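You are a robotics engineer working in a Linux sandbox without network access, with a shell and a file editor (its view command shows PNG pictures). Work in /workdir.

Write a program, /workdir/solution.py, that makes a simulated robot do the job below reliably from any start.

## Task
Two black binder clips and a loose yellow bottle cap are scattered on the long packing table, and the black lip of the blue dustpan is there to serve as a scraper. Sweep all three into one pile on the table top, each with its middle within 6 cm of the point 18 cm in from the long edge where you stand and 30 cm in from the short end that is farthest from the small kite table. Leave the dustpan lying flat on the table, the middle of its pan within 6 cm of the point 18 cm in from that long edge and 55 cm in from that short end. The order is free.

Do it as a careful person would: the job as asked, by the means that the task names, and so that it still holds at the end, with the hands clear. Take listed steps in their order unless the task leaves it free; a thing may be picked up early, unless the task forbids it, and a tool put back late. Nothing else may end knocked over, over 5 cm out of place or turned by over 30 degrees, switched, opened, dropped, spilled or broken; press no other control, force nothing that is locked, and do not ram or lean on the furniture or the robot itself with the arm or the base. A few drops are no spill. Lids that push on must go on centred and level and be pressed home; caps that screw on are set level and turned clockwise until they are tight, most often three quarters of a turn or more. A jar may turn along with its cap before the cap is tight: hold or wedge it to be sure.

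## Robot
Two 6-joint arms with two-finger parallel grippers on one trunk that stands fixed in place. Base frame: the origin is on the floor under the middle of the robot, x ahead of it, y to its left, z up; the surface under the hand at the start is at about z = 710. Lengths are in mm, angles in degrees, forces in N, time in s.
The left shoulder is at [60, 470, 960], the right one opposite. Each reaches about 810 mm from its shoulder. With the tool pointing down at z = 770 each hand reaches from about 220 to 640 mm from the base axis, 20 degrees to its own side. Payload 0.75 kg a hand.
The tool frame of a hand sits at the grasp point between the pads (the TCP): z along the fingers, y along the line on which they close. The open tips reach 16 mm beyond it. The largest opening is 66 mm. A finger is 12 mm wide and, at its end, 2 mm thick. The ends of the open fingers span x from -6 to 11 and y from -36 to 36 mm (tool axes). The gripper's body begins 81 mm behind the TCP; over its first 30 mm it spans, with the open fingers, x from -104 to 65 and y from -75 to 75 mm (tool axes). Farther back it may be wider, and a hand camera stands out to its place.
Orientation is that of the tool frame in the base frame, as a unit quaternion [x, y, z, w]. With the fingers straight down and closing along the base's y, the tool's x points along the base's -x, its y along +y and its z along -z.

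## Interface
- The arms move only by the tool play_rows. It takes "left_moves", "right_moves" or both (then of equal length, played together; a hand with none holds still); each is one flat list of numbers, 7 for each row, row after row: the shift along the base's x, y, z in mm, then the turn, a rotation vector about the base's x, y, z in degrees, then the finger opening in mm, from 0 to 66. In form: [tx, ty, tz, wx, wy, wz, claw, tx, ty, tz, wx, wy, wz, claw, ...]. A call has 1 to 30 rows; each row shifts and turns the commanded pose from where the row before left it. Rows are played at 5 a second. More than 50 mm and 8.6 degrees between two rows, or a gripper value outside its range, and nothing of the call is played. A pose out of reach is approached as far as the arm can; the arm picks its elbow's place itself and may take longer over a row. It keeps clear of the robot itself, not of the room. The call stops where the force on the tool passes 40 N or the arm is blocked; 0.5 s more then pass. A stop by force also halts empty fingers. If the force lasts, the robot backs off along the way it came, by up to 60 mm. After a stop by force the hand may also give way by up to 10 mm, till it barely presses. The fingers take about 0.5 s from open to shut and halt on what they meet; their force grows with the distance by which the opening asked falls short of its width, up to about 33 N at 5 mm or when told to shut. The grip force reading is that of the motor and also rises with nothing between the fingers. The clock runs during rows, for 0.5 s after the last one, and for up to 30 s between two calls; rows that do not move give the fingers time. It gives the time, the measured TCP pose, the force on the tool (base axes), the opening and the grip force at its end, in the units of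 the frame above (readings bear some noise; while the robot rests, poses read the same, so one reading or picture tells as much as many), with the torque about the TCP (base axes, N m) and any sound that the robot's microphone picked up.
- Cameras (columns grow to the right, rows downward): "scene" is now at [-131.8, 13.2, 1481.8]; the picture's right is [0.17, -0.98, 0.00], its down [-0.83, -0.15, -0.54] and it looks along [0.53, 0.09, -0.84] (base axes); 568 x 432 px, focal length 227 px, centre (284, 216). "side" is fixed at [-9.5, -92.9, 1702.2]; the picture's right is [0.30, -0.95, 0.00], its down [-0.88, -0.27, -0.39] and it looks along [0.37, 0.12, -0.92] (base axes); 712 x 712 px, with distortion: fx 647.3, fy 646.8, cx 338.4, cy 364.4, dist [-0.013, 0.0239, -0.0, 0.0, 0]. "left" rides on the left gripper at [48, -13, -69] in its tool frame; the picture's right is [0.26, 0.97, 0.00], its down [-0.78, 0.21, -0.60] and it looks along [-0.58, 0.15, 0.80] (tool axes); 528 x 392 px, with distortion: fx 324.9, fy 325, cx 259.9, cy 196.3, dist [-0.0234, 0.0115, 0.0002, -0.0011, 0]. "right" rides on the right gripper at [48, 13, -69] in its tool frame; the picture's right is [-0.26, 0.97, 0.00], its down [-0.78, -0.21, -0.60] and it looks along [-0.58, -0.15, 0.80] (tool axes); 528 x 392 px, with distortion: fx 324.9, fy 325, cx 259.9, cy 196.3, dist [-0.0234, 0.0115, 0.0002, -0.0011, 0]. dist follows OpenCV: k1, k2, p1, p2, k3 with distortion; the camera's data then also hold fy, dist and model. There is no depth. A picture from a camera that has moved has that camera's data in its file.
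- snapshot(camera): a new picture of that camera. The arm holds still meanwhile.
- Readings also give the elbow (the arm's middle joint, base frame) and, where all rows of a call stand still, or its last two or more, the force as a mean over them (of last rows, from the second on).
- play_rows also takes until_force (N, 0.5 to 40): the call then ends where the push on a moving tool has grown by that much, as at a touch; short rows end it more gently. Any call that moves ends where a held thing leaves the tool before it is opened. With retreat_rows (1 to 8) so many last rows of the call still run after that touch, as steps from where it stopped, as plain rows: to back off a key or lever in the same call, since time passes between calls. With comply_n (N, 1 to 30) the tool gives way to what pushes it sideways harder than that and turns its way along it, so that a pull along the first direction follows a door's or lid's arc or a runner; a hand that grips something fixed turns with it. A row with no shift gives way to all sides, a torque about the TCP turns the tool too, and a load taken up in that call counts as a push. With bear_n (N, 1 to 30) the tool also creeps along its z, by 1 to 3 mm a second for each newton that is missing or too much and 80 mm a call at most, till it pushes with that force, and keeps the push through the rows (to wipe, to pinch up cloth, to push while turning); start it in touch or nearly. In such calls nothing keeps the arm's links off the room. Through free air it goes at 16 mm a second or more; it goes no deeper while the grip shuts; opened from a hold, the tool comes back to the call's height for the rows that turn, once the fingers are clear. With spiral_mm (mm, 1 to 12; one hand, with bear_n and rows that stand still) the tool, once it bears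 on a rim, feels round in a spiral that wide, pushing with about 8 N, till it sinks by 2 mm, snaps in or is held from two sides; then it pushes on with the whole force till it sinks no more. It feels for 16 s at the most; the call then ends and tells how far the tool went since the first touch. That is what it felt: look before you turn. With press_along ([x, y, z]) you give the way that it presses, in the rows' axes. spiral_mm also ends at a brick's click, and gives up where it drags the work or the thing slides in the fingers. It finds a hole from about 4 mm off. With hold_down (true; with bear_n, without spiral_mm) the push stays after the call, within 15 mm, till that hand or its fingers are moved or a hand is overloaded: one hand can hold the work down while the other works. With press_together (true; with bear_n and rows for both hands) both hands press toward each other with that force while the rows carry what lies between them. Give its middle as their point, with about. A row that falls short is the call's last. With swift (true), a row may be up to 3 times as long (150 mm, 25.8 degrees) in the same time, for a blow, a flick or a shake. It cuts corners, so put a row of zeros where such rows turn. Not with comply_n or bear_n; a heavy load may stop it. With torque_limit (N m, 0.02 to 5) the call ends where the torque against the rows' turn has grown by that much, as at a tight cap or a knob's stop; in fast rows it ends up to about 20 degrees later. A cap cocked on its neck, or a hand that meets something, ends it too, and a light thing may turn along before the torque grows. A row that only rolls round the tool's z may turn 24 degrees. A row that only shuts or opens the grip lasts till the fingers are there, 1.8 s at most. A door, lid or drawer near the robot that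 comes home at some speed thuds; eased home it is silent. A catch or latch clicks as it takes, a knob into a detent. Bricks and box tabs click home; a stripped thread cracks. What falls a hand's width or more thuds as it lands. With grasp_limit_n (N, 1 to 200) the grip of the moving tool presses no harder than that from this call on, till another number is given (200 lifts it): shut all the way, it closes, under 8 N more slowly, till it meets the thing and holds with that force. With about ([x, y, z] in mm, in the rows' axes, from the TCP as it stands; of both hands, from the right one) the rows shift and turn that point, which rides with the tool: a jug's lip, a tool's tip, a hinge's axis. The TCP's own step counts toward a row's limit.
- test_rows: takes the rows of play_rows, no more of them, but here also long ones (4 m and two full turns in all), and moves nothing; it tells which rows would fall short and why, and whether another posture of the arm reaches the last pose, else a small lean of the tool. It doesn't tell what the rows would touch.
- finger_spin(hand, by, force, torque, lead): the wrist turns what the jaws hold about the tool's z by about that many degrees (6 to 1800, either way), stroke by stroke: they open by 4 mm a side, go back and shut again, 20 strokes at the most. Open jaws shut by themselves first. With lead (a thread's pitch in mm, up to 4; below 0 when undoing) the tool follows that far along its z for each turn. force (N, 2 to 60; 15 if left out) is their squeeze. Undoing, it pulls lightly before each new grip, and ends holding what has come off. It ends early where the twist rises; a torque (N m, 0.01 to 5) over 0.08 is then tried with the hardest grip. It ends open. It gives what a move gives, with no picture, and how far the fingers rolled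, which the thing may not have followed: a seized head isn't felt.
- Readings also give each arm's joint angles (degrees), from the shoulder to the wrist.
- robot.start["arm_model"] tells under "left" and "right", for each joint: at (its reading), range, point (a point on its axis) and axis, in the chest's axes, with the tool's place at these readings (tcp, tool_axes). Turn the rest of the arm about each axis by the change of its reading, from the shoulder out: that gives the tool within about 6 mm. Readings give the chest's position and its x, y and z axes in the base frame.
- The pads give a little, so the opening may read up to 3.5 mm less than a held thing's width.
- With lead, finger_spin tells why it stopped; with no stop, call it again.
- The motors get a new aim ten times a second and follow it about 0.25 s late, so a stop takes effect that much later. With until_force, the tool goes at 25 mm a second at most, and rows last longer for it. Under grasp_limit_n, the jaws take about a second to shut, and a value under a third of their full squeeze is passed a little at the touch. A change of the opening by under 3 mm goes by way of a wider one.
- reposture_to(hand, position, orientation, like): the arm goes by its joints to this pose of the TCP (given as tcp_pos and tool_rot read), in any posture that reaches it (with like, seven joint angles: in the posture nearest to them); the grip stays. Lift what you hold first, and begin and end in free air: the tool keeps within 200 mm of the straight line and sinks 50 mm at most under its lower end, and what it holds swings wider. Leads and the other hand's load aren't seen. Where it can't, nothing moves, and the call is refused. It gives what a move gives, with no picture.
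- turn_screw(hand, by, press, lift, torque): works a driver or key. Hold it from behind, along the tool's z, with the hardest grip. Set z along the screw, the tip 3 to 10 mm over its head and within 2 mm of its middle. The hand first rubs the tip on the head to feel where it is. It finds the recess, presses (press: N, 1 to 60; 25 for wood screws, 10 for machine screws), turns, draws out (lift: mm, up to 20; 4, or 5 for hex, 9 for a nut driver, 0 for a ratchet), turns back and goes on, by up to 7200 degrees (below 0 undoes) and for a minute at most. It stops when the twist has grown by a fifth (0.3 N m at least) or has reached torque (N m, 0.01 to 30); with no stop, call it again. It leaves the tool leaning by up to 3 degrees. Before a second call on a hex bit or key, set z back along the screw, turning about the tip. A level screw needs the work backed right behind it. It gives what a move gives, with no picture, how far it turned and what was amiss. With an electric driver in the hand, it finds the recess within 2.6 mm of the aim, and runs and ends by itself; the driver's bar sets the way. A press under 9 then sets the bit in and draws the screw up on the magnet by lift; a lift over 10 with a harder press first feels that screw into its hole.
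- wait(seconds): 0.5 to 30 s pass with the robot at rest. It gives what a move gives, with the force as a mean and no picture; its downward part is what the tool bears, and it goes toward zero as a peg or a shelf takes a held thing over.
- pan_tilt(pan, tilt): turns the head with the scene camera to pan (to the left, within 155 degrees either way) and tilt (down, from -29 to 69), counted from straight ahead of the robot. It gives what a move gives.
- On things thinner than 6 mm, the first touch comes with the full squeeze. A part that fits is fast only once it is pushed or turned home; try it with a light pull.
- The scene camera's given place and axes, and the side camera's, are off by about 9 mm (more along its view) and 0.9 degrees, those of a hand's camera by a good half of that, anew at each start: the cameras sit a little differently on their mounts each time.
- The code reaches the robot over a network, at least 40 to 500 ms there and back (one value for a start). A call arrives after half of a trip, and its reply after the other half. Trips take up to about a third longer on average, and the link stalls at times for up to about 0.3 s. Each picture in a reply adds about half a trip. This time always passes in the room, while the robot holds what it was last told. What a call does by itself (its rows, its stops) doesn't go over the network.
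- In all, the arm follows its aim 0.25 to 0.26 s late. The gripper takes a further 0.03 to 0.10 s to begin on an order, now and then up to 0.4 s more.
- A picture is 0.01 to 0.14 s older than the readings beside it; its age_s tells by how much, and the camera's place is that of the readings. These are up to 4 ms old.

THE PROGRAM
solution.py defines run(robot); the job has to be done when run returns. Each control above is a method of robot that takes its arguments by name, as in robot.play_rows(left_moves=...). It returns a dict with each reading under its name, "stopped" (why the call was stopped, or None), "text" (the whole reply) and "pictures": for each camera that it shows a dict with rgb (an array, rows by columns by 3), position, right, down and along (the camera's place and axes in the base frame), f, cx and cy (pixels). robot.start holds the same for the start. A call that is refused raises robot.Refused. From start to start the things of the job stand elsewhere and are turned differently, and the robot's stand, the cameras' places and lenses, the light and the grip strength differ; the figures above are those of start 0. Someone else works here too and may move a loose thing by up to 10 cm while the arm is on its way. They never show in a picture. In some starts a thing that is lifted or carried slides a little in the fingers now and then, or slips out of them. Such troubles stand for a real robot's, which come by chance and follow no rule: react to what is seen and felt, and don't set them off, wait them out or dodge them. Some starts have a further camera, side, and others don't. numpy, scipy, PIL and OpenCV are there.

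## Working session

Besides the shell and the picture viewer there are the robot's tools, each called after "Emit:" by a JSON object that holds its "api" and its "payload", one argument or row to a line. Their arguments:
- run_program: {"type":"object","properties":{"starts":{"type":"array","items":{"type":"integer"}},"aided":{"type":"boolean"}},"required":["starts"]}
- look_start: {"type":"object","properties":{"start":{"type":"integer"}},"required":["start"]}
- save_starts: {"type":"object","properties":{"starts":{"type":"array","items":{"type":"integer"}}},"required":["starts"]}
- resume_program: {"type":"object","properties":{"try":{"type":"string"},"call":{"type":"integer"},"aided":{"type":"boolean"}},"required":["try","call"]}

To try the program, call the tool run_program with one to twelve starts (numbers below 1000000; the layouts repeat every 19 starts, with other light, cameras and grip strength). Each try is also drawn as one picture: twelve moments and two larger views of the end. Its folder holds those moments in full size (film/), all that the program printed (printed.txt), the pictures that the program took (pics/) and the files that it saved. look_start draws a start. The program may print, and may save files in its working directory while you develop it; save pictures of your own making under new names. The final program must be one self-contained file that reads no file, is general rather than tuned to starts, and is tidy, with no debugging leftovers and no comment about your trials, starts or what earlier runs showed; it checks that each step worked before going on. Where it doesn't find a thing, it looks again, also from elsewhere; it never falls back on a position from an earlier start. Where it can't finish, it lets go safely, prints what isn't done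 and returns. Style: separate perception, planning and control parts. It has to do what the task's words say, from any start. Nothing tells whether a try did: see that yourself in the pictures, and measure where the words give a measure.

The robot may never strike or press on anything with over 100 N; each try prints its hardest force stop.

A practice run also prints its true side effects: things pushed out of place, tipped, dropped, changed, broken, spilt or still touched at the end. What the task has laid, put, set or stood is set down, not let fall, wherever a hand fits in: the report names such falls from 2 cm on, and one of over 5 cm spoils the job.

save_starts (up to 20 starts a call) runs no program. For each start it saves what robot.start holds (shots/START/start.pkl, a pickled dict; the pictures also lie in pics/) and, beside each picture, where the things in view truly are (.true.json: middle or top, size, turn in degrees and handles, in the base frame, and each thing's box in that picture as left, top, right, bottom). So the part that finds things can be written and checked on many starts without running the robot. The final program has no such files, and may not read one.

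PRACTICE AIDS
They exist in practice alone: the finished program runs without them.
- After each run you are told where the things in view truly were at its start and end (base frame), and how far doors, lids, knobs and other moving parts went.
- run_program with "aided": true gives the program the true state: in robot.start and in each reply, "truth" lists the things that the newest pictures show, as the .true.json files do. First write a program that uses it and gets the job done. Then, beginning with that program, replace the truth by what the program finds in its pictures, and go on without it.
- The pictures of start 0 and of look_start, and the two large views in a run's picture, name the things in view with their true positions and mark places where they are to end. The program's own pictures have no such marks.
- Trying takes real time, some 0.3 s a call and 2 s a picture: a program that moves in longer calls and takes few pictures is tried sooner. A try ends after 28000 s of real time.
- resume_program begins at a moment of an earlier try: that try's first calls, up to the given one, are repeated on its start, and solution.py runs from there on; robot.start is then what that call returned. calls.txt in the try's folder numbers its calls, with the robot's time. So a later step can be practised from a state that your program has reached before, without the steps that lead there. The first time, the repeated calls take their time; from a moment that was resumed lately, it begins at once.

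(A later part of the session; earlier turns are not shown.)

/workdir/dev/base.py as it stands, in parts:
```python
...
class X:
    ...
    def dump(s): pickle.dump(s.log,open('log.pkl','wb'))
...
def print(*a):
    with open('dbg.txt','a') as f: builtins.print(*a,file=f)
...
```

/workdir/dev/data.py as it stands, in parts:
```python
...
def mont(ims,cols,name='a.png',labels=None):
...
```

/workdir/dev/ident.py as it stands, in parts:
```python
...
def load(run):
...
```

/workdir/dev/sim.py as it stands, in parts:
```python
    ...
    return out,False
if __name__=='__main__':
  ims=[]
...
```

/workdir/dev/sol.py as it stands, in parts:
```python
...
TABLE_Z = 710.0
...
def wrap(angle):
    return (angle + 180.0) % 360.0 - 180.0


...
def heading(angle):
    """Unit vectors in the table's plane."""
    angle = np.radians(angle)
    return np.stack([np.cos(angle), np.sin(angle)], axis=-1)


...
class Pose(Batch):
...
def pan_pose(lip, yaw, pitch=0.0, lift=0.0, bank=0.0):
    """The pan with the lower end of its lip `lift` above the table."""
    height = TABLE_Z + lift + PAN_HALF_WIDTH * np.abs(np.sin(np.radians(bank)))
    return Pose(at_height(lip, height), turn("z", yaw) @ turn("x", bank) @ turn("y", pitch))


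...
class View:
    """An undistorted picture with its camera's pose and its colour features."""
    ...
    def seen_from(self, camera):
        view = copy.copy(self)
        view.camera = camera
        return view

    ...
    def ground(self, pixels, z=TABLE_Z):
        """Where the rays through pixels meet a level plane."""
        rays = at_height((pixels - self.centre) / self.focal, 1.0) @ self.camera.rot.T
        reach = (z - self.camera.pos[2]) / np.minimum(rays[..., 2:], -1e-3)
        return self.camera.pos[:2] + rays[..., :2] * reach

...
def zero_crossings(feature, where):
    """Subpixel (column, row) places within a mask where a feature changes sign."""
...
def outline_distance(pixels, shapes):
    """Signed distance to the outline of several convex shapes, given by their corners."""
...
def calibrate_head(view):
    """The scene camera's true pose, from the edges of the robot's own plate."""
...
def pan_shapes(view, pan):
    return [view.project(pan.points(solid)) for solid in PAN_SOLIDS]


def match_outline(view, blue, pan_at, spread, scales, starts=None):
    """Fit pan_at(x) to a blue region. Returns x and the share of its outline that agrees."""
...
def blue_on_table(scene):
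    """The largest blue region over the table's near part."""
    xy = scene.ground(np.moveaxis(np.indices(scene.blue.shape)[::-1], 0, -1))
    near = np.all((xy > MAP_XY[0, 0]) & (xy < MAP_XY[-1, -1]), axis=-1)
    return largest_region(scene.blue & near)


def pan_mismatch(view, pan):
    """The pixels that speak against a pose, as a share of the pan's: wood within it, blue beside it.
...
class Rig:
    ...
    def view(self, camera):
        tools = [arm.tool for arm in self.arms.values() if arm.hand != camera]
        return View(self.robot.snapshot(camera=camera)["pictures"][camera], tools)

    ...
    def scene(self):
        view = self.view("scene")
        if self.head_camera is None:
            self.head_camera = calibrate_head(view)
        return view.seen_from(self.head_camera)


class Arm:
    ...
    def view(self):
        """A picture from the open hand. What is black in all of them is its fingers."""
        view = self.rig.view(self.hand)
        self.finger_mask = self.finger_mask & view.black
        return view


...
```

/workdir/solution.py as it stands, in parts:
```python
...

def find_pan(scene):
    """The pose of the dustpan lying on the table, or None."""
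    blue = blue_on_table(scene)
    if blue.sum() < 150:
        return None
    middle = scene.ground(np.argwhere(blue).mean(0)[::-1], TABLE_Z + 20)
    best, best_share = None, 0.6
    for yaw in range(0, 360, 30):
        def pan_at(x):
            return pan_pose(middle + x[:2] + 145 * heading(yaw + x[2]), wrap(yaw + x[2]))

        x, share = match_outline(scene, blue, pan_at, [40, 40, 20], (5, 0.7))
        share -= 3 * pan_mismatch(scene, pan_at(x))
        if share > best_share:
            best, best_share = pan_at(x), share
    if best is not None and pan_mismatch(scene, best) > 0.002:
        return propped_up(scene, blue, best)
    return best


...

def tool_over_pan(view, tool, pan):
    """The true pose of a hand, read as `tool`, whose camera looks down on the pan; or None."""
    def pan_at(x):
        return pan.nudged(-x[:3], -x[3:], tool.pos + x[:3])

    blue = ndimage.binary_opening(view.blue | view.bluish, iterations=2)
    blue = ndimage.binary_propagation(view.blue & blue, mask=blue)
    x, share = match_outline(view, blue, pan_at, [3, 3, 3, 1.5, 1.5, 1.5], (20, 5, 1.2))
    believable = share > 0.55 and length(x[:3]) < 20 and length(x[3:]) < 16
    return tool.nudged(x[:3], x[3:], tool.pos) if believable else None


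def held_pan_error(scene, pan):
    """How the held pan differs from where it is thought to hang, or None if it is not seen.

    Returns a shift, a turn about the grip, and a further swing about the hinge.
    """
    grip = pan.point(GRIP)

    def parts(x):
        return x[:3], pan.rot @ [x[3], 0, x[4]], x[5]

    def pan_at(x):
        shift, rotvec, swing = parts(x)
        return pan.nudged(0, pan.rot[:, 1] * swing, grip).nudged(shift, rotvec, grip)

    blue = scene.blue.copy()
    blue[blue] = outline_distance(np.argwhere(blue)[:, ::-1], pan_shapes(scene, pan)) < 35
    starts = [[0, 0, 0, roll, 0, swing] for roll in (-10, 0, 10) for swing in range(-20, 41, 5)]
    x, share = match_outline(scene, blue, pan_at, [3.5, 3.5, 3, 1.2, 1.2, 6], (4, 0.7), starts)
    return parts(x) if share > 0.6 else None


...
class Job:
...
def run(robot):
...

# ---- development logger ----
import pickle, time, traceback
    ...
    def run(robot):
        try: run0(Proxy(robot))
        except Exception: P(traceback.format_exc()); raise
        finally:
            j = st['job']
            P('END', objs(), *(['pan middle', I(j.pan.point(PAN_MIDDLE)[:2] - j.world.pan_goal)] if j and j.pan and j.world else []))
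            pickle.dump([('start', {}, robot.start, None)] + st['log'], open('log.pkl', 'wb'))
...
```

```bash
cd /workdir/runs && for r in 016_start1901 016_start1902 016_start1914; do echo == $r; grep -v '^ *[0-9]* *[0-9.]*     [lr] ' $r/dbg.txt | cut -c1-200 | head -42; done
```

```text
== 016_start1901
  5   8.8 TABLE pile (357.2,41.3) yaw 0.29
  7   8.8 SEEN cap(273,-69):138 clip(462,-86):165 clip(244,63):114
  7   8.8 PICK right lean 8 slide 0 pan lip (412,-488) yaw -88.3
 10  21.1   over (5.0,1.4,-0.4) (-2.6,2.0,2.9)
 17  30.8   hold (-8.8,-2.8,2.5) (0.0,-1.7,0.4) hinge 41.9
 18  30.8 SEEN cap(273,-69):138 clip(463,-86):165 clip(244,63):115
 18  30.8 SWEEP right push (461,-170)->(323,-32) yaw 135 pitch 47 skew 0 bank 0 score 159 exp (268,-64) (354,22) (244,63)
 21  44.0   hold (-5.2,4.2,-1.7) (1.1,-1.1,0.4) hinge 42.2
 28  53.9   hold (3.8,-0.1,-1.5) (-0.5,0.5,-0.6) hinge 39.0
 29  53.9 SEEN cap(269,-65):138 clip(362,26):16 clip(244,63):115
 29  53.9 SWEEP right drag (210,-116)->(317,-134) yaw 170 pitch 39 skew 0 bank 0 score -4 exp (358,-80) (362,26) (244,63)
 31  60.2   hold (0.7,-0.5,-2.2) (-1.0,0.2,-0.0) hinge 41.3
 38  70.0   hold (-0.4,-0.1,0.3) (-0.3,0.0,-0.7) hinge 33.7
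 40  71.5   hold (-0.8,0.9,1.2) (-0.4,0.1,-0.3) hinge 34.1
 41  71.5 SEEN cap(364,-85):126 clip(362,26):16 clip(244,63):115
 41  71.5 SWEEP right push (366,-120)->(359,5) yaw 92 pitch 47 skew 0 bank 0 score 153 exp (358,21) (362,26) (244,63)
 43  77.5   hold (2.7,2.3,1.7) (0.1,-1.0,0.4) hinge 33.8
 50  86.8   hold (1.3,-3.1,1.4) (0.0,-0.4,-0.0) hinge 24.8
 52  88.0   hold (1.5,0.2,-1.2) (0.0,-0.2,0.5) hinge 25.0
 53  88.0 SEEN cap(342,24):22 clip(367,31):14 clip(245,61):114
 53  88.0 LAY right lip (506,-228) yaw -45 lean 8 slide (0)
 55  97.2   hold (2.5,-6.7,-2.4) (-0.7,0.7,0.0) hinge 44.2
 63 111.0 SEEN cap(342,25):22 clip(367,30):14 clip(245,62):114
 63 111.0 PRINT Trying again: the dustpan is not seen lying on the table
 65 111.0 SEEN cap(342,24):22 clip(367,31):14 clip(245,62):114
 65 111.0 PRINT Trying again: the dustpan is not seen lying on the table
 67 111.0 SEEN cap(342,24):22 clip(367,31):14 clip(245,62):114
 67 111.0 PRINT Trying again: the dustpan is not seen lying on the table
 69 111.0 SEEN cap(342,24):22 clip(367,30):14 clip(246,63):113
 69 111.0 PRINT Trying again: the dustpan is not seen lying on the table
 71 111.0 SEEN cap(342,24):22 clip(367,31):14 clip(245,63):114
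 71 111.0 PRINT Trying again: the dustpan is not seen lying on the table
 73 111.0 SEEN cap(342,24):22 clip(367,31):14 clip(244,62):114
 73 111.0 PRINT Trying again: the dustpan is not seen lying on the table
 75 111.0 SEEN cap(342,25):22 clip(367,31):14 clip(245,63):114
 75 111.0 PRINT Trying again: the dustpan is not seen lying on the table
 77 111.0 SEEN cap(342,25):22 clip(367,30):14 clip(244,62):114
 77 111.0 PRINT Trying again: the dustpan is not seen lying on the table
 79 111.0 SEEN cap(342,24):22 clip(367,30):14 clip(245,62):114
 79 111.0 PRINT Trying again: the dustpan is not seen lying on the table
 81 111.0 SEEN cap(342,24):22 clip(367,30):14 clip(245,62):114
 81 111.0 PRINT Trying again: the dustpan is not seen lying on the table
== 016_start1902
  5   8.9 TABLE pile (403.8,38.7) yaw 0.32
  6   8.9 SEEN cap(322,-71):136 clip(529,-56):157 clip(348,153):127
  6   8.9 PICK right lean 8 slide 35 pan lip (327,-162) yaw 86.0
  9  15.6   over (-1.7,-0.7,0.7) (-0.6,1.8,-2.9)
 16  25.4   hold (-2.4,-2.0,-16.8) (-0.1,-1.2,0.1) hinge 27.8
 16  25.4 SEEN cap(321,-71):137 clip(529,-56):157 clip(348,153):127
 16  25.4 SWEEP right drag (563,-165)->(421,-31) yaw -22 pitch 39 skew 21 bank 0 score 136 exp (321,-71) (414,32) (348,153)
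 18  32.2   hold (-8.7,3.3,1.7) (-0.5,0.2,0.5) hinge 30.0
 25  43.8   hold (1.6,-0.2,-2.5) (1.3,-0.5,0.1) hinge 26.3
 27  45.3   hold (-5.2,1.5,4.0) (-0.3,0.1,0.8) hinge 27.6
 27  45.3 SEEN cap(322,-71):136 clip(398,6):32 clip(348,153):127
 27  45.3 SWEEP right push (373,-141)->(442,-24) yaw 59 pitch 47 skew 0 bank 0 score 136 exp (380,30) (404,17) (348,153)
 29  51.0   hold (5.6,-15.5,-4.0) (-0.0,0.0,-0.9) hinge 29.2
 36  60.4   hold (-1.1,-0.9,2.3) (-0.9,-1.5,-0.5) hinge 19.2
 38  61.7   hold (0.7,0.0,-2.8) (0.4,0.6,0.6) hinge 19.4
 38  61.7 SEEN cap(379,34):25 clip(348,153):127 clip(405,18):21
 38  61.7 LAY right lip (464,-281) yaw -60 lean 8 slide (0)
 40  70.1   hold (-1.4,12.1,0.3) (-0.1,0.2,0.3) hinge 28.5
 47  83.9 SEEN cap(379,34):25 clip(405,18):21 clip(348,153):127
 47  83.9 PICK left lean 24 slide 0 pan lip (468,-285) yaw -61.4
 50  88.4   over (3.0,13.7,-2.3) (1.7,3.4,2.0)
 57  97.0   hold (-4.2,-1.1,7.0) (0.4,-0.8,0.5) hinge 42.2
 57  97.0 SEEN cap(378,34):25 clip(348,153):126 clip(405,18):21
 57  97.0 SWEEP left drag (326,216)->(377,67) yaw 108 pitch 55 skew 0 bank 0 score 114 exp (378,34) (385,44) (405,18)
 60 106.4   hold (-2.7,-6.3,1.1) (0.5,-1.5,-0.6) hinge 41.7
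 67 115.7   hold (2.1,0.9,-6.0) (0.3,-0.8,-0.4) hinge 29.2
 69 117.2   hold (0.4,-2.9,-0.5) (0.1,-0.2,-0.1) hinge 29.6
 69 117.2 SEEN cap(376,28):29 clip(368,58):40 clip(405,18):20
 69 117.2 SWEEP left drag (307,101)->(377,92) yaw 172 pitch 55 skew 0 bank 0 score 85 exp (393,26) (397,55) (405,18)
 72 129.8   hold (4.7,5.1,-1.4) (-0.0,-0.0,1.4) hinge 28.0
 79 138.2   hold (-2.9,-3.0,3.5) (1.3,-0.2,-0.2) hinge 21.3
 81 139.9   hold (-0.4,-4.1,0.9) (0.1,-0.0,0.2) hinge 20.9
 81 139.9 SEEN cap(403,24):14 clip(426,18):30 clip(418,51):18
 81 139.9 PRINT Stopping, as no stroke is left and there is no room for the dustpan.
 88 154.7 SEEN cap(403,25):14 clip(426,17):31 clip(420,51):20
 88 154.7 PRINT Not done: the dustpan does not lie at its place.
 88 154.7 END  pan middle (-19,415)
== 016_start1914
  5   9.0 TABLE pile (402.5,39.1) yaw 0.12
  6   9.0 SEEN cap(323,-71):136 clip(290,252):240 clip(553,-110):211
  6   9.0 PICK right lean 0 slide 0 pan lip (571,-338) yaw 2.6
  9  17.8   over (-3.2,-0.7,1.0) (-0.5,1.1,-0.2)
 16  28.6   hold (0.8,0.3,4.0) (0.3,0.0,1.2) hinge 37.8
 16  28.6 SEEN cap(322,-71):136 clip(290,252):240 clip(553,-110):211
 16  28.6 SWEEP right drag (566,-200)->(383,-44) yaw -40 pitch 47 skew 0 bank 0 score 168 exp (322,-71) (290,252) (401,20)
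 18  33.1   hold (1.4,-6.4,-1.8) (-0.4,0.3,-0.8) hinge 37.2
 25  45.0   hold (-2.7,-2.5,0.3) (-0.0,0.0,-0.7) hinge 35.1
 27  46.5   hold (1.2,0.4,0.2) (0.1,-0.1,0.4) hinge 37.3
 27  46.5 SEEN cap(322,-71):136 clip(290,252):240 clip(416,14):28
 27  46.5 SWEEP right push (374,-141)->(441,-23) yaw 60 pitch 47 skew 0 bank 0 score 122 exp (379,30) (290,252) (416,14)
 29  52.7   hold (3.5,11.6,-0.3) (-1.1,-1.9,0.1) hinge 39.4
 36  62.5   hold (-3.9,-1.7,5.7) (-1.3,-2.3,-0.2) hinge 39.1
 38  63.9   hold (-1.5,1.5,-1.4) (-0.1,-0.1,-0.3) hinge 39.2
 38  63.9 SEEN cap(382,35):21 clip(417,18):26 clip(290,252):240
 38  63.9 LAY right lip (462,-281) yaw -60 lean 8 slide (0)
 40  73.3   hold (3.5,-11.6,-2.4) (-2.2,3.8,0.1) hinge 42.2
 47  87.9 SEEN cap(382,35):21 clip(418,18):26 clip(290,252):240
 47  87.9 PICK left lean 24 slide 0 pan lip (463,-274) yaw -60.5
 50  94.1   over (-8.4,-5.5,0.6) (-1.6,-2.9,-1.9)
 57 103.5   hold (-1.9,-4.1,4.9) (0.8,-1.5,1.6) hinge 43.3
 59 105.1   hold (-1.4,0.5,-1.1) (-0.0,0.0,0.4) hinge 43.2
 59 105.1 SEEN cap(382,35):21 clip(418,17):26 clip(291,252):240
 59 105.1 SWEEP left drag (218,255)->(350,250) yaw 177 pitch 39 skew 0 bank 0 score 36 exp (382,35) (418,17) (381,249)
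 62 114.9   hold (-2.4,4.3,-1.6) (-0.3,0.0,-0.5) hinge 40.1
 69 125.3   hold (2.7,2.2,-2.2) (1.4,-0.1,1.4) hinge 30.8
 71 126.8   hold (-0.3,-2.6,3.5) (0.9,-0.0,1.4) hinge 31.4
 71 126.8 SEEN cap(381,35):21 clip(385,258):219 clip(418,18):26
 71 126.8 SWEEP left drag (350,325)->(351,75) yaw 90 pitch 55 skew 0 bank 0 score 207 exp (381,35) (386,50) (418,18)
 74 137.8   hold (-9.8,-1.5,1.1) (-0.1,1.3,-3.3) hinge 33.5
 81 149.6   hold (8.4,-4.4,-2.1) (0.0,-2.0,0.9) hinge 24.0
 83 151.4   hold (0.8,1.6,-3.0) (0.0,-0.3,0.9) hinge 24.3
 83 151.4 SEEN cap(377,31):26 clip(400,59):20 clip(420,10):34
 83 151.4 PRINT Stopping, as no stroke is left and there is no room for the dustpan.
 84 156.8     TEXT 0, 15.4, 10.7, 96.9, 139.3] | left_elbow: [266.6, 257.1, 1033.1] | left hand out of reach, approached as far as the arm can: row 8 (row 8: the arm is stretched; short by 5.0 mm and 
 85 157.6     TEXT 0, 15.3, 10.0, 97.1, 139.5] | left_elbow: [262.5, 254.1, 1031.4] | left hand out of reach, approached as far as the arm can: row 1 (row 1: the arm is stretched; short by 7.0 mm and 
 86 158.5     TEXT .0, 17.4, 9.8, 95.9, 139.5] | left_elbow: [261.2, 255.9, 1029.0] | left hand out of reach, approached as far as the arm can: row 1 (row 1: the arm is stretched; short by 9.0 mm and 
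104 185.0 SEEN 
104 185.0 PRINT Not done: not all three things were found; the dustpan does not lie at its place.
104 185.0 END  pan middle (60,288)
```

```bash
cd /workdir/runs && head -40 016_start1909/dbg.txt | cut -c1-220; echo; grep -v '^ *[0-9]* *[0-9.]*     [lr] ' 016_start1908/dbg.txt | grep -v '   hold (\|  over (' | cut -c1-170; cat ../dev/data.py
```

```text
  5   9.1 TABLE pile (400.4,90.3) yaw 0.06
  6   9.1 SEEN cap(322,-19):134 clip(521,-76):205 clip(265,210):180
  6   9.1 PICK right lean 8 slide 0 pan lip (351,-207) yaw 86.5
  9  16.8   over (4.4,0.4,2.1) (3.6,-1.3,-6.2)
 13  22.8     r 3 tcp(332,-441,748) op22 F8
 14  24.2     r 3 tcp(333,-435,772) op22 F14
 15  28.3     r 16 tcp(339,-384,942) op22 F13
 16  28.3   hold (-5.7,14.2,-0.9) (-0.1,-0.5,2.6) hinge 37.2
 16  28.3 SEEN cap(322,-19):134 clip(521,-76):205 clip(265,210):180
 16  28.3 SWEEP right push (490,-170)->(352,21) yaw 125 pitch 47 skew 0 bank 0 score 157 exp (304,6) (407,81) (265,210)
 17  33.4     r 9 tcp(569,-291,969) op22 F29
 18  33.4   hold (-15.5,-4.3,1.6) (1.3,-1.8,4.1) hinge 37.6
 19  35.2     r 3 tcp(583,-285,939) op22 F35
 20  36.9     r 4 tcp(583,-286,905) op22 F35
 21  39.6     r 10 tcp(518,-186,911) op22 F20
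 22  42.3     r 10 tcp(450,-88,905) op22 F33
 23  43.5     r 2 tcp(456,-104,902) op22 F36
 24  45.6     r 7 tcp(463,-104,976) op22 F31
 25  45.6   hold (2.5,0.9,-5.4) (-0.4,0.4,2.1) hinge 39.0
 25  45.6 SEEN cap(299,14):126 clip(421,97):21 clip(265,210):180
 25  45.6 LAY right lip (369,-278) yaw -90 lean 8 slide (0)
 26  54.4     r 30 tcp(446,-139,966) op22 F35 STOP stopped in row 14 (right hand): the force on the tool passed its limit at 40 N (the readings are from after the stop); the commanded pose is now the measured one
 26  54.4 PRINT Trying again: the right arm stopped: stopped in row 14 (right hand): the force on the tool passed its limit at 40 N (the readings are from after the stop); the commanded pose is now the measured one
 27  54.4   hold (3.2,2.6,11.0) (-0.8,-1.7,-2.0) hinge 40.8
 27  54.4 SEEN cap(299,14):126 clip(421,97):21 clip(265,210):180
 27  54.4 LAY right lip (369,-278) yaw -90 lean 8 slide (0)
 28  66.0     r 27 tcp(385,-109,938) op22 F27
 29  66.0   hold (-1.6,-11.0,0.8) (-0.1,6.5,-0.5) hinge 40.6
 30  69.7     r 11 tcp(383,-68,818) op22 F12
 31  71.6     r 6 tcp(385,-43,758) op22 F21
 32  72.8     r 2 tcp(386,-34,748) op22 F25
 33  74.5     r 3 tcp(386,-34,743) op66 F4
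 36  82.3 SEEN cap(299,14):126 clip(265,210):180 clip(421,97):21
 36  82.3 PICK left lean 24 slide 0 pan lip (367,-273) yaw -93.6
 39  88.9   over None
 39  88.9 PRINT Trying again: the dustpan is not under the hand
 41  93.3 SEEN cap(299,14):126 clip(421,96):21 clip(265,210):180
 41  93.3 PICK left lean 24 slide 0 pan lip (367,-273) yaw -93.6
 44  99.8   over None
 44  99.8 PRINT Trying again: the dustpan is not under the hand

  5   8.8 TABLE pile (403.0,90.1) yaw 0.26
  6   8.8 SEEN cap(323,-20):136 clip(560,-75):227 clip(330,339):259
  6   8.8 PICK right lean 8 slide 0 pan lip (571,-329) yaw -3.4
 16  29.1 SEEN cap(323,-20):136 clip(560,-75):228 clip(330,339):259
 16  29.1 SWEEP right push (376,-90)->(442,28) yaw 60 pitch 47 skew 0 bank 0 score 123 exp (380,81) (560,-75) (330,339)
 27  47.2 SEEN cap(382,87):20 clip(566,-68):227 clip(330,339):259
 27  47.2 SWEEP right drag (592,18)->(428,-86) yaw 43 pitch 31 skew 11 bank 0 score -42 exp (382,87) (444,-156) (330,339)
 38  65.8 SEEN cap(382,87):20 clip(447,-142):236 clip(330,339):259
 38  65.8 SWEEP right push (461,-198)->(394,59) yaw 104 pitch 39 skew 0 bank 0 score 218 exp (382,87) (390,75) (330,339)
 47  82.4 SEEN cap(372,126):47 clip(386,73):24 clip(330,339):259
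 47  82.4 LAY right lip (463,-262) yaw -60 lean 8 slide (0)
 56 104.3 SEEN cap(372,126):47 clip(329,339):259 clip(386,73):24
 56 104.3 PICK left lean 24 slide 0 pan lip (463,-262) yaw -61.9
 66 117.1 SEEN cap(372,126):47 clip(386,72):24 clip(330,339):259
 66 117.1 SWEEP left drag (314,405)->(381,120) yaw 114 pitch 55 skew 11 bank 0 score 284 exp (384,95) (386,72) (399,102)
 77 137.3 SEEN cap(374,101):31 clip(392,50):41 clip(399,118):27
 77 137.3 SWEEP left drag (373,-20)->(392,49) yaw -105 pitch 39 skew 0 bank 0 score 107 exp (374,101) (400,79) (399,118)
 89 158.5 SEEN cap(369,110):39 clip(406,85):6 clip(399,138):48
 89 158.5 SWEEP left drag (334,203)->(340,125) yaw 94 pitch 47 skew 0 bank 0 score 97 exp (369,100) (406,85) (402,102)
101 177.0 SEEN cap(369,102):36 clip(398,52):38 clip(400,104):14
101 177.0 SWEEP left drag (416,-19)->(399,48) yaw -75 pitch 39 skew 0 bank 0 score 102 exp (369,102) (391,78) (400,104)
112 194.2 SEEN cap(367,105):39 clip(395,72):19 clip(394,125):36
112 194.2 SWEEP left push (358,171)->(399,119) yaw -51 pitch 55 skew 0 bank 0 score 97 exp (382,85) (395,72) (409,106)
123 205.9 SEEN cap(395,62):29 clip(410,37):53 clip(423,95):20
123 205.9 LAY left lip (403,-242) yaw -75 lean 16 slide (0)
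132 221.5 SEEN cap(395,62):28 clip(424,95):21 clip(410,36):54
132 221.5 PICK right lean 0 slide 0 pan lip (408,-244) yaw -76.3
142 238.6 SEEN cap(395,63):28 clip(410,36):54 clip(424,95):21
142 238.6 SWEEP right push (383,-26)->(372,58) yaw 97 pitch 39 skew 0 bank 0 score 110 exp (393,77) (405,78) (424,95)
153 255.5 SEEN cap(380,84):23 clip(407,75):15 clip(426,102):25
153 255.5 LAY right lip (463,-262) yaw -60 lean 8 slide (0)
162 275.8 SEEN cap(380,85):23 clip(407,75):15 clip(426,102):26
162 275.8 PRINT The clips and the cap are in the pile, and the dustpan lies at its place.
162 275.8 END  pan middle (6,4)
import pickle,glob,numpy as np,cv2
XE=[220,170,220,220,170,220,220,170,220,220,170,220,220,220,220,270,170,120,220]
YE=[440,340,340,440,390,440,540,390,390,390,390,390,440,440,340,490,390,440,440]
def survey():
    out={}
    for d in sorted(glob.glob('/workdir/runs/009_*')+glob.glob('/workdir/runs/010_*'),key=lambda d:int(d.split('start')[1])):
        s=int(d.split('start')[1]); L=pickle.load(open(d+'/log.pkl','rb')); D={}; last=None
        for tag,l in L:
            if tag.startswith('snap_'):
                c=tag.split('_')[1]; D[tag[5:]]=dict(l['pictures'][c],truth=l.get('truth'),reading=last)
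            else: last=l
        D['start']=L[0][1]; D['xe']=XE[s%19]; D['ye']=YE[s%19]; out[s]=D
    return out
def mont(ims,cols,name='a.png',labels=None):
    h=max(i.shape[0] for i in ims); w=max(i.shape[1] for i in ims); o=[]
    for k,i in enumerate(ims):
        c=np.zeros((h+2,w+2,3),np.uint8); c[:i.shape[0],:i.shape[1]]=i if i.ndim==3 else i[...,None]
        if labels is not None: cv2.putText(c,str(labels[k]),(3,14),0,.5,(0,255,0),1)
        o.append(c)
    while len(o)%cols: o.append(o[0]*0)
    cv2.imwrite('/workdir/pics/'+name,np.vstack([np.hstack(o[i:i+cols]) for i in range(0,len(o),cols)])[...,::-1])
```

View /workdir/runs/016_start1901/film.png

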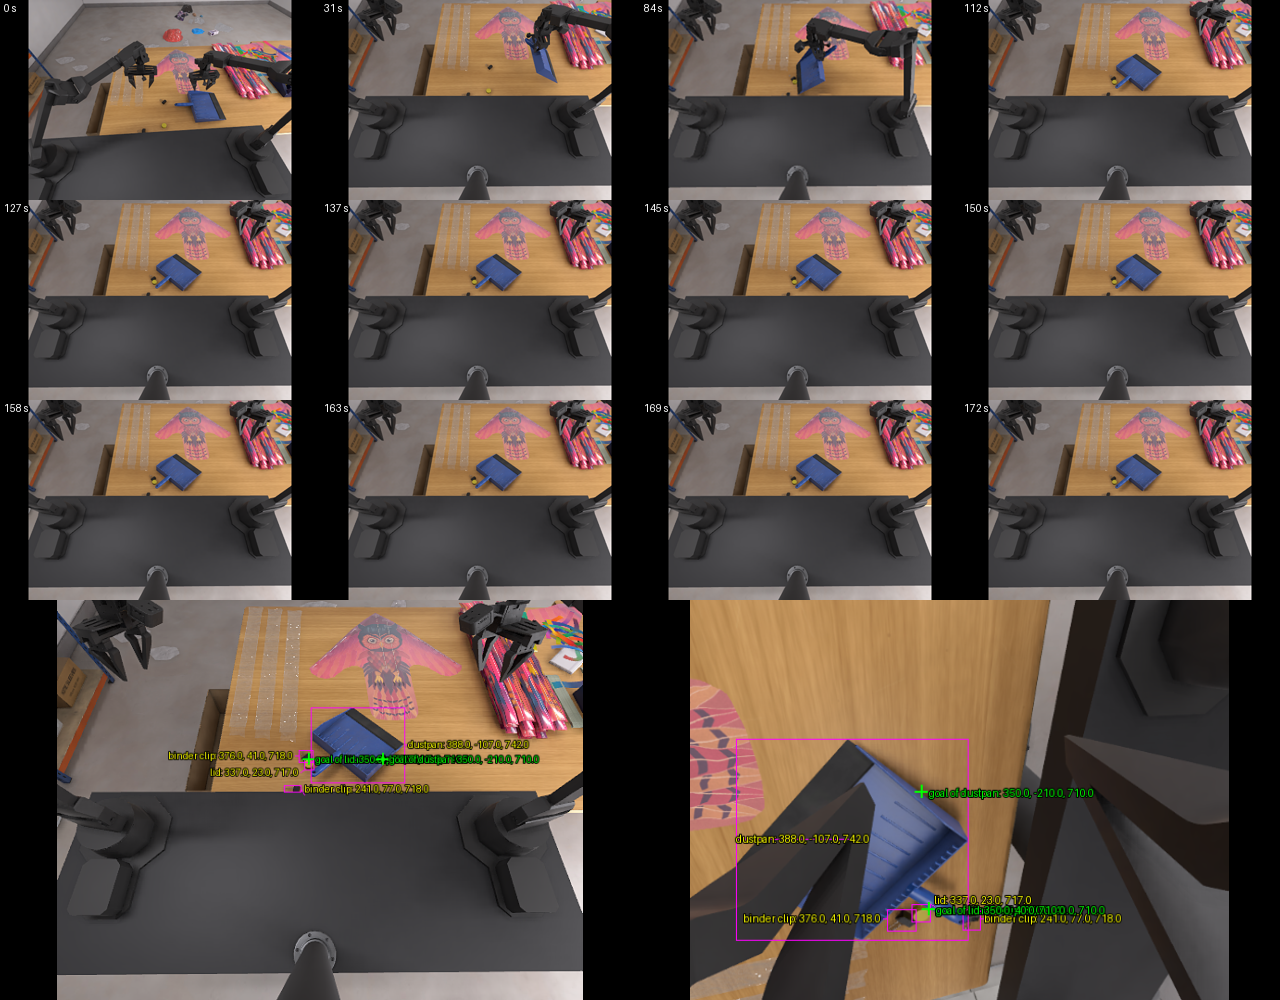

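```bash
cd /workdir/dev && cat > d1.py <<'E'
from sol import *
from data import *
np.set_printoptions(suppress=True,precision=2,linewidth=200)
L=pickle.load(open('../runs/016_start1901/log.pkl','rb'))
sc=[(i,l['pictures']['scene']) for i,(n,kw,l,h) in enumerate(L) if n=='snapshot' and kw['camera']=='scene']
cam=calibrate_head(View(sc[0][1])); i,p=[s for s in sc if s[0]>=62][0]; scene=View(p).seen_from(cam)
blue=blue_on_table(scene); print(blue.sum())
middle = scene.ground(np.argwhere(blue).mean(0)[::-1], TABLE_Z + 20); ims=[]
for yaw in range(0,360,30):
    pan_at=lambda x: pan_pose(middle + x[:2] + 145 * heading(yaw + x[2]), wrap(yaw + x[2]))
    x, share = match_outline(scene, blue, pan_at, [40, 40, 20], (5, 0.7)); print(yaw,x,share,pan_mismatch(scene,pan_at(x)))
    if yaw==300: best=pan_at(x)
def outl(view,blue):
    brightness = np.where(ndimage.binary_fill_holes(blue | view.bluish), -1, view.light - 0.62)
    near_wood = ndimage.maximum_filter(view.chroma, 7) > 0.3
    background = np.where(near_wood, view.chroma - 0.3, brightness)
    return zero_crossings(background, ndimage.binary_dilation(blue, iterations=2))
S=6; im=cv2.resize(np.array(p['rgb'],np.uint8),None,fx=S,fy=S,interpolation=cv2.INTER_NEAREST); im0=im.copy()
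for q in outl(scene,blue): cv2.circle(im,tuple(((q+.5)*S).astype(int).tolist()),1,(255,0,0),-1)
for s in pan_shapes(scene,best): cv2.polylines(im,[cv2.convexHull(((s+.5)*S).astype(np.int32))],True,(0,255,0))
b=cv2.resize((blue*255).astype(np.uint8),None,fx=S,fy=S,interpolation=cv2.INTER_NEAREST)
c=np.s_[100*S:215*S,250*S:390*S]
L=pickle.load(open('../runs/016_start1909/log.pkl','rb'))
hp=[(i,l['pictures']['left']) for i,(n,kw,l,h) in enumerate(L) if n=='snapshot' and kw['camera']=='left']; print([i for i,_ in hp])
mont([im0[c],im[c],b[c],cv2.resize(np.array(dict(hp)[39]['rgb'],np.uint8),None,fx=1.6,fy=1.6)],2)
E
python d1.py; grep ' over ' ../runs/016_start1909/dbg.txt | tail -3; tail -45 ../runs/016_start1909/dbg.txt | grep -v '     [lr] ' | cut -c1-160
```

```text
3661
0 [ 7.79 -9.3  11.18] 0.17333333333333334 0.14194285714285715
30 [  8.09  -9.43 -18.73] 0.17777777777777778 0.14315115481362908
60 [ 10.09 -33.99  21.63] 0.1288888888888889 0.17346733668341707
90 [ 10.22 -34.27  -8.24] 0.1288888888888889 0.17414035793283733
120 [ 24.36 -24.41  15.57] 0.3511111111111111 0.14831545266327875
150 [ 24.33 -24.39 -14.41] 0.3511111111111111 0.1485595932969309
180 [46.1  -2.07 22.97] 0.18666666666666668 0.17236084452975048
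210 [18.86 13.56 16.42] 0.36 0.2061112165496299
240 [17.23  6.57 10.95] 0.11555555555555555 0.1786501101542159
270 [ 19.16  12.21 -17.86] 0.13777777777777778 0.169215291750503
300 [ 5.17  2.43 15.23] 0.5466666666666666 0.0
330 [  5.17   2.43 -14.76] 0.5466666666666666 0.0
[5, 39, 44, 49, 54, 59, 64, 69, 74, 79, 84, 89, 94, 99, 104, 109, 114, 119, 124, 129, 134, 139, 144, 149, 154, 159, 164, 169, 174, 179, 184, 189]
179 393.6   over None
184 404.5   over None
189 415.3   over (1.9,9.9,-1.3) (-0.1,3.6,4.5)
196 425.5   hold (-1.8,-8.5,4.9) (-0.2,-3.6,-1.6) hinge 38.4
196 425.5 SEEN cap(299,14):127 clip(421,96):21 clip(266,210):180
196 425.5 SWEEP left drag (224,293)->(385,144) yaw 158 pitch 47 skew 21 bank 0 score 219 exp (299,14) (421,96) (400,109)
199 435.7   hold (-16.4,-0.9,4.5) (-1.2,0.5,1.2) hinge 36.1
206 448.0   hold (-0.1,2.4,3.8) (1.8,-0.7,-1.0) hinge 28.4
210 463.5   hold (2.3,1.5,-3.2) (-0.0,0.0,1.4) hinge 38.9
210 463.5 SEEN cap(299,14):126 clip(398,110):19 clip(426,93):25
210 463.5 SWEEP left drag (259,-16)->(360,60) yaw -143 pitch 39 skew 0 bank 0 score 169 exp (384,78) (398,110) (426,93)
213 476.6   hold (5.5,-6.2,-2.4) (2.2,1.6,-1.0) hinge 36.9
220 488.1   hold (-0.6,0.5,0.2) (0.7,0.5,0.7) hinge 37.4
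222 490.2   hold (-6.6,-2.6,2.7) (-0.7,-0.5,0.7) hinge 39.6
222 490.2 SEEN cap(388,79):16 clip(405,119):29 clip(429,94):28
222 490.2 LAY left lip (460,-262) yaw -60 lean 24 slide (0)
224 494.8   hold (11.5,1.3,5.2) (-2.3,3.9,-0.9) hinge 40.1
231 507.2 SEEN cap(388,79):16 clip(405,119):28 clip(428,93):27
231 507.2 PRINT The clips and the cap are in the pile, and the dustpan lies at its place.
231 507.2 END  pan middle (14,-2)
```

View /workdir/pics/a.png

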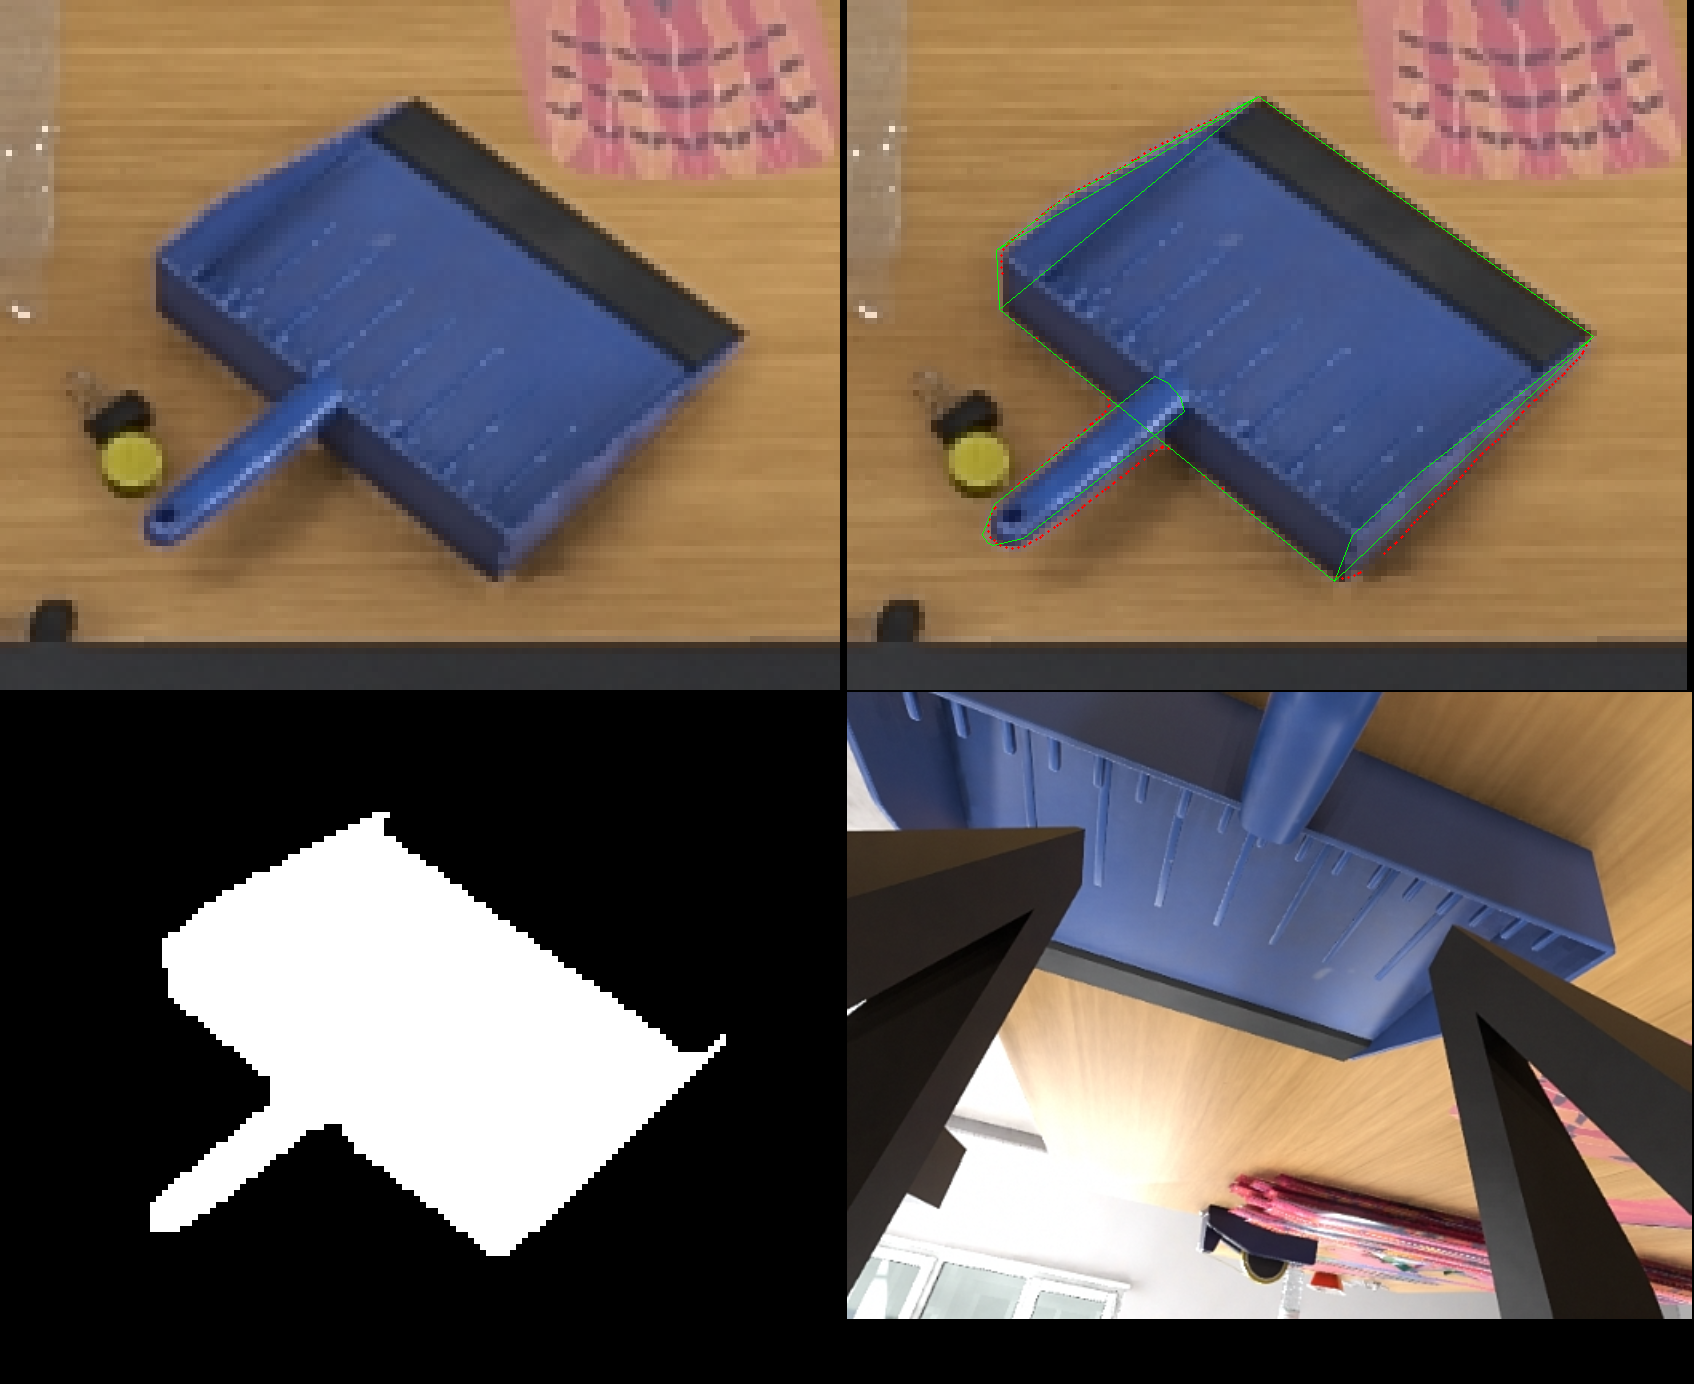

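```bash
cd /workdir/dev && cat > harvest.py <<'E'
# replay runs with their own solution.py and keep the inputs of the pan fits
import sys,glob,pickle,os,types,numpy as np,io,contextlib
from multiprocessing import Pool
def one(d):
    out='fits/'+os.path.basename(d)+'.pkl'
    if os.path.exists(out): return
    src=open(d+'/solution.py').read().split('# ---- development logger')[0]
    m=types.ModuleType('m'); sys.modules['m']=m; exec(src,m.__dict__)
    L=pickle.load(open(d+'/log.pkl','rb')); it=iter(L[1:]); R=[]; n=[0]
    class Fake:
        start=L[0][2]
        class Refused(Exception): pass
        def __getattr__(s,name):
            def f(**kw):
                e=next(it); n[0]+=1; assert e[0]==name and e[1].get('camera')==kw.get('camera'),(n,name,e[0]); return e[2]
            return f
    vi=m.View.__init__
    def vi2(s,p,*a): vi(s,p,*a); s.pic=p
    m.View.__init__=vi2
    P=lambda p:None if p is None else (p.pos,p.rot)
    def hk(name):
        f=getattr(m,name)
        def g(v,*a):
            r=f(v,*a); R.append(dict(fn=name,run=os.path.basename(d),n=n[0],pic=v.pic,cam=P(v.camera),args=[P(x) for x in a],ok=r is not None)); return r
        setattr(m,name,g)
    for x in('find_pan','tool_over_pan','held_pan_error'): hk(x)
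    try:
        with contextlib.redirect_stdout(io.StringIO()): m.run(Fake())
    except BaseException as e: print(d,'diverged',n,len(L),repr(e)[:80])
    K=[];bad=0
    for r in R:
        bad=bad+1 if not r['ok'] else bad
        if bad<4 or (r['ok'] and r['fn']!='find_pan'): K.append(r)
    pickle.dump(K,open(out,'wb'))
if __name__=='__main__':
    os.makedirs('fits',exist_ok=True)
    with Pool(2) as p: p.map(one,sorted(sum([glob.glob('../runs/'+a) for a in sys.argv[1:]],[])),1)
E
export OMP_NUM_THREADS=1 OPENBLAS_NUM_THREADS=1; time python harvest.py '016*' '015*'; ls fits | wc -l; df -h /workdir | tail -1
```

```text
24
/dev/vda        252G  5.5G   76G   7% /
real	6m43.499s
user	11m41.582s
sys	0m5.411s
```

```bash
cd /workdir/dev && cat > fs.py <<'E'
import sol,sys
from sol import *
from data import *
from multiprocessing import Pool
np.set_printoptions(suppress=True,precision=2,linewidth=200)
def load(fn): return [r for f in sorted(glob.glob('fits/*.pkl')) for r in pickle.load(open(f,'rb')) if r['fn']==fn]
def outl(view,blue):
    brightness = np.where(ndimage.binary_fill_holes(blue | view.bluish), -1, view.light - 0.62)
    near_wood = ndimage.maximum_filter(view.chroma, 7) > 0.3
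    background = np.where(near_wood, view.chroma - 0.3, brightness)
    return zero_crossings(background, ndimage.binary_dilation(blue, iterations=2))
mo=sol.match_outline; calls=[]
def mo2(view,blue,pan_at,*a):
    x,s=mo(view,blue,pan_at,*a); calls.append((blue,pan_at(x),x,s)); return x,s
sol.match_outline=mo2
def one(r):
    v=View(r['pic']).seen_from(Pose(*r['cam'])); calls.clear(); res=getattr(sol,r['fn'])(v,*[Pose(*a) for a in r['args']])
    C=calls[:12]; o=outl(v,C[0][0])
    def st(c):
        d=np.abs(outline_distance(o,pan_shapes(v,c[1]))) if len(o) else np.array([99.]); return [c[3]]+[np.mean(d<t) for t in (2,3,4,6)]+[pan_mismatch(v,c[1])]
    S=np.array([st(c) for c in C]); b=np.argmax(S[:,0]-3*S[:,-1]); w=[i for i in range(len(C)) if abs(wrap(C[i][1].yaw-C[b][1].yaw))>10]
    return dict(run=r['run'],n=r['n'],ok=res is not None,s=S[b],wrong=np.r_[S[w,:-1].max(0),S[w,-1].min()] if w else None,x=C[b][2],o=o,shapes=pan_shapes(v,C[b][1]))
if __name__=='__main__':
    fn=sys.argv[1]; R=load(fn)
    with Pool(2) as p: O=p.map(one,R)
    S=np.array([o['s'] for o in O]); print(fn,len(O),'failed',sum(not o['ok'] for o in O)); print(np.percentile(S,[0,2,10,50,100],axis=0))
    if fn=='find_pan': print('wrong',np.percentile([o['wrong'] for o in O],[0,50,100],axis=0))
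    ims=[];lab=[]
    for i in np.argsort(S[:,0])[:9]:
        o=O[i]; print(o['run'],o['n'],o['ok'],o['s'],o['x'],len(o['o']))
        k=1 if fn=='tool_over_pan' else 3; im=cv2.resize(np.array(R[i]['pic']['rgb'],np.uint8),None,fx=k,fy=k)
        for q in o['o']: cv2.circle(im,tuple(((q+.5)*k).astype(int).tolist()),1,(255,0,0),-1)
        for s in o['shapes']: cv2.polylines(im,[cv2.convexHull(((s+.5)*k).astype(np.int32))],True,(0,255,0))
        if k>1: c=(np.vstack(o['shapes']).mean(0)*k).astype(int); im=im[max(c[1]-220,0):c[1]+220,max(c[0]-250,0):c[0]+250]
        ims.append(im); lab.append(o['run']+' %d'%o['n'])
    mont(ims,3,name=fn+'.png',labels=lab)
E
export OMP_NUM_THREADS=1 OPENBLAS_NUM_THREADS=1; for f in tool_over_pan find_pan held_pan_error; do python fs.py $f; done
```

```text
tool_over_pan 62 failed 3
[[0.46 0.5  0.57 0.57 0.58 0.  ]
 [0.52 0.57 0.63 0.63 0.63 0.  ]
 [0.61 0.67 0.73 0.74 0.74 0.  ]
 [0.85 0.89 0.95 0.98 0.99 0.  ]
 [1.   1.   1.   1.   1.   0.04]]
016_start1909 49 False [0.46 0.5  0.57 0.57 0.58 0.02] [ 1.58 10.24 -2.73 -0.08  3.54  4.56] 696
016_start1909 44 False [0.52 0.57 0.62 0.62 0.63 0.02] [ 2.08  9.57 -1.4  -0.09  3.56  4.52] 656
016_start1909 39 False [0.54 0.59 0.65 0.65 0.66 0.02] [ 1.81  9.75 -1.39 -0.1   3.57  4.53] 648
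015_start17 53 True [0.55 0.58 0.7  0.84 0.84 0.03] [ 0.75  2.55  6.99 -1.06  1.72  0.8 ] 372
015_start112 62 True [0.6  0.66 0.78 0.79 0.79 0.02] [-0.79  0.23 -0.49 -1.35 -0.67  1.1 ] 554
016_start1909 189 True [0.6  0.68 0.73 0.73 0.74 0.02] [ 1.94  9.87 -1.33 -0.07  3.61  4.51] 535
015_start100 28 True [0.61 0.62 0.67 0.67 0.68 0.02] [-2.32  1.76 -1.68  0.97 -0.41 -3.16] 323
016_start1910 39 True [0.63 0.67 0.73 0.78 0.79 0.03] [-0.95  0.49 -1.79  0.53 -2.23 -3.95] 659
015_start7 39 True [0.64 0.68 0.73 0.74 0.74 0.03] [-0.19  3.73 -5.53  1.73 -1.61 -2.15] 532
find_pan 112 failed 3
[[0.55 0.9  1.   1.   1.   0.  ]
 [0.6  0.93 1.   1.   1.   0.  ]
 [0.88 1.   1.   1.   1.   0.  ]
 [0.98 1.   1.   1.   1.   0.  ]
 [1.   1.   1.   1.   1.   0.  ]]
wrong [[0.15 0.27 0.4  0.49 0.61 0.03]
 [0.34 0.43 0.52 0.6  0.74 0.12]
 [0.54 0.59 0.7  0.76 0.9  0.15]]
016_start1901 64 False [0.55 0.91 1.   1.   1.   0.  ] [ 5.11  2.34 15.23] 225
016_start1901 62 False [0.55 0.9  1.   1.   1.   0.  ] [ 5.17  2.43 15.23] 225
016_start1901 66 False [0.56 0.9  1.   1.   1.   0.  ] [ 5.22  2.53 15.23] 226
015_start12 34 True [0.74 1.   1.   1.   1.   0.  ] [ 0.37 -0.52 30.53] 186
016_start1900 82 True [0.77 1.   1.   1.   1.   0.  ] [ 3.56  4.26 -0.84] 231
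016_start1901 6 True [0.81 1.   1.   1.   1.   0.  ] [ 5.69  3.68 31.72] 205
016_start1901 4 True [0.82 1.   1.   1.   1.   0.  ] [ 5.76  3.62 31.72] 207
016_start1902 88 True [0.84 1.   1.   1.   1.   0.  ] [10.55 -5.97 22.26] 166
015_start5 96 True [0.85 1.   1.   1.   1.   0.  ] [ 1.66  4.97 27.33] 172
held_pan_error 406 failed 0
[[0.65 0.65 0.65 0.65 0.65 0.  ]
 [0.84 0.86 0.87 0.87 0.87 0.  ]
 [0.92 0.98 0.99 1.   1.   0.  ]
 [0.98 1.   1.   1.   1.   0.  ]
 [1.   1.   1.   1.   1.   0.03]]
016_start1909 18 True [0.65 0.68 0.69 0.69 0.69 0.02] [-15.49  -4.3    1.63  -4.46   1.26   0.45] 337
015_start12 18 True [0.65 0.65 0.65 0.65 0.65 0.01] [ 4.06 -4.14 -3.67 -2.45 -0.49 -1.73] 244
016_start1909 16 True [0.72 0.75 0.75 0.75 0.77 0.01] [-5.71 14.19 -0.87 -1.8   1.93 -2.82] 392
015_start17 26 True [0.74 0.74 0.74 0.74 0.76 0.01] [-1.37  5.32  0.58 -1.41  1.02 -0.57] 353
015_start12 16 True [0.78 0.79 0.79 0.79 0.8  0.01] [ 0.29 -0.84 -2.85 -0.88 -0.78  2.63] 287
015_start107 16 True [0.81 0.82 0.82 0.82 0.82 0.  ] [-0.67  1.21 -6.48 -1.01 -0.68  4.52] 308
016_start1908 89 True [0.82 0.98 0.99 1.   1.   0.  ] [-0.12  2.    3.54  0.03 -1.04 -2.2 ] 196
015_start16 16 True [0.82 0.84 0.85 0.85 0.86 0.  ] [ 3.49  0.67 -9.37 -1.06 -0.42 -2.96] 256
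016_start1902 16 True [0.84 0.89 0.89 0.89 0.89 0.  ] [ -2.44  -1.99 -16.81  -1.1   -0.59 -12.22] 317
```

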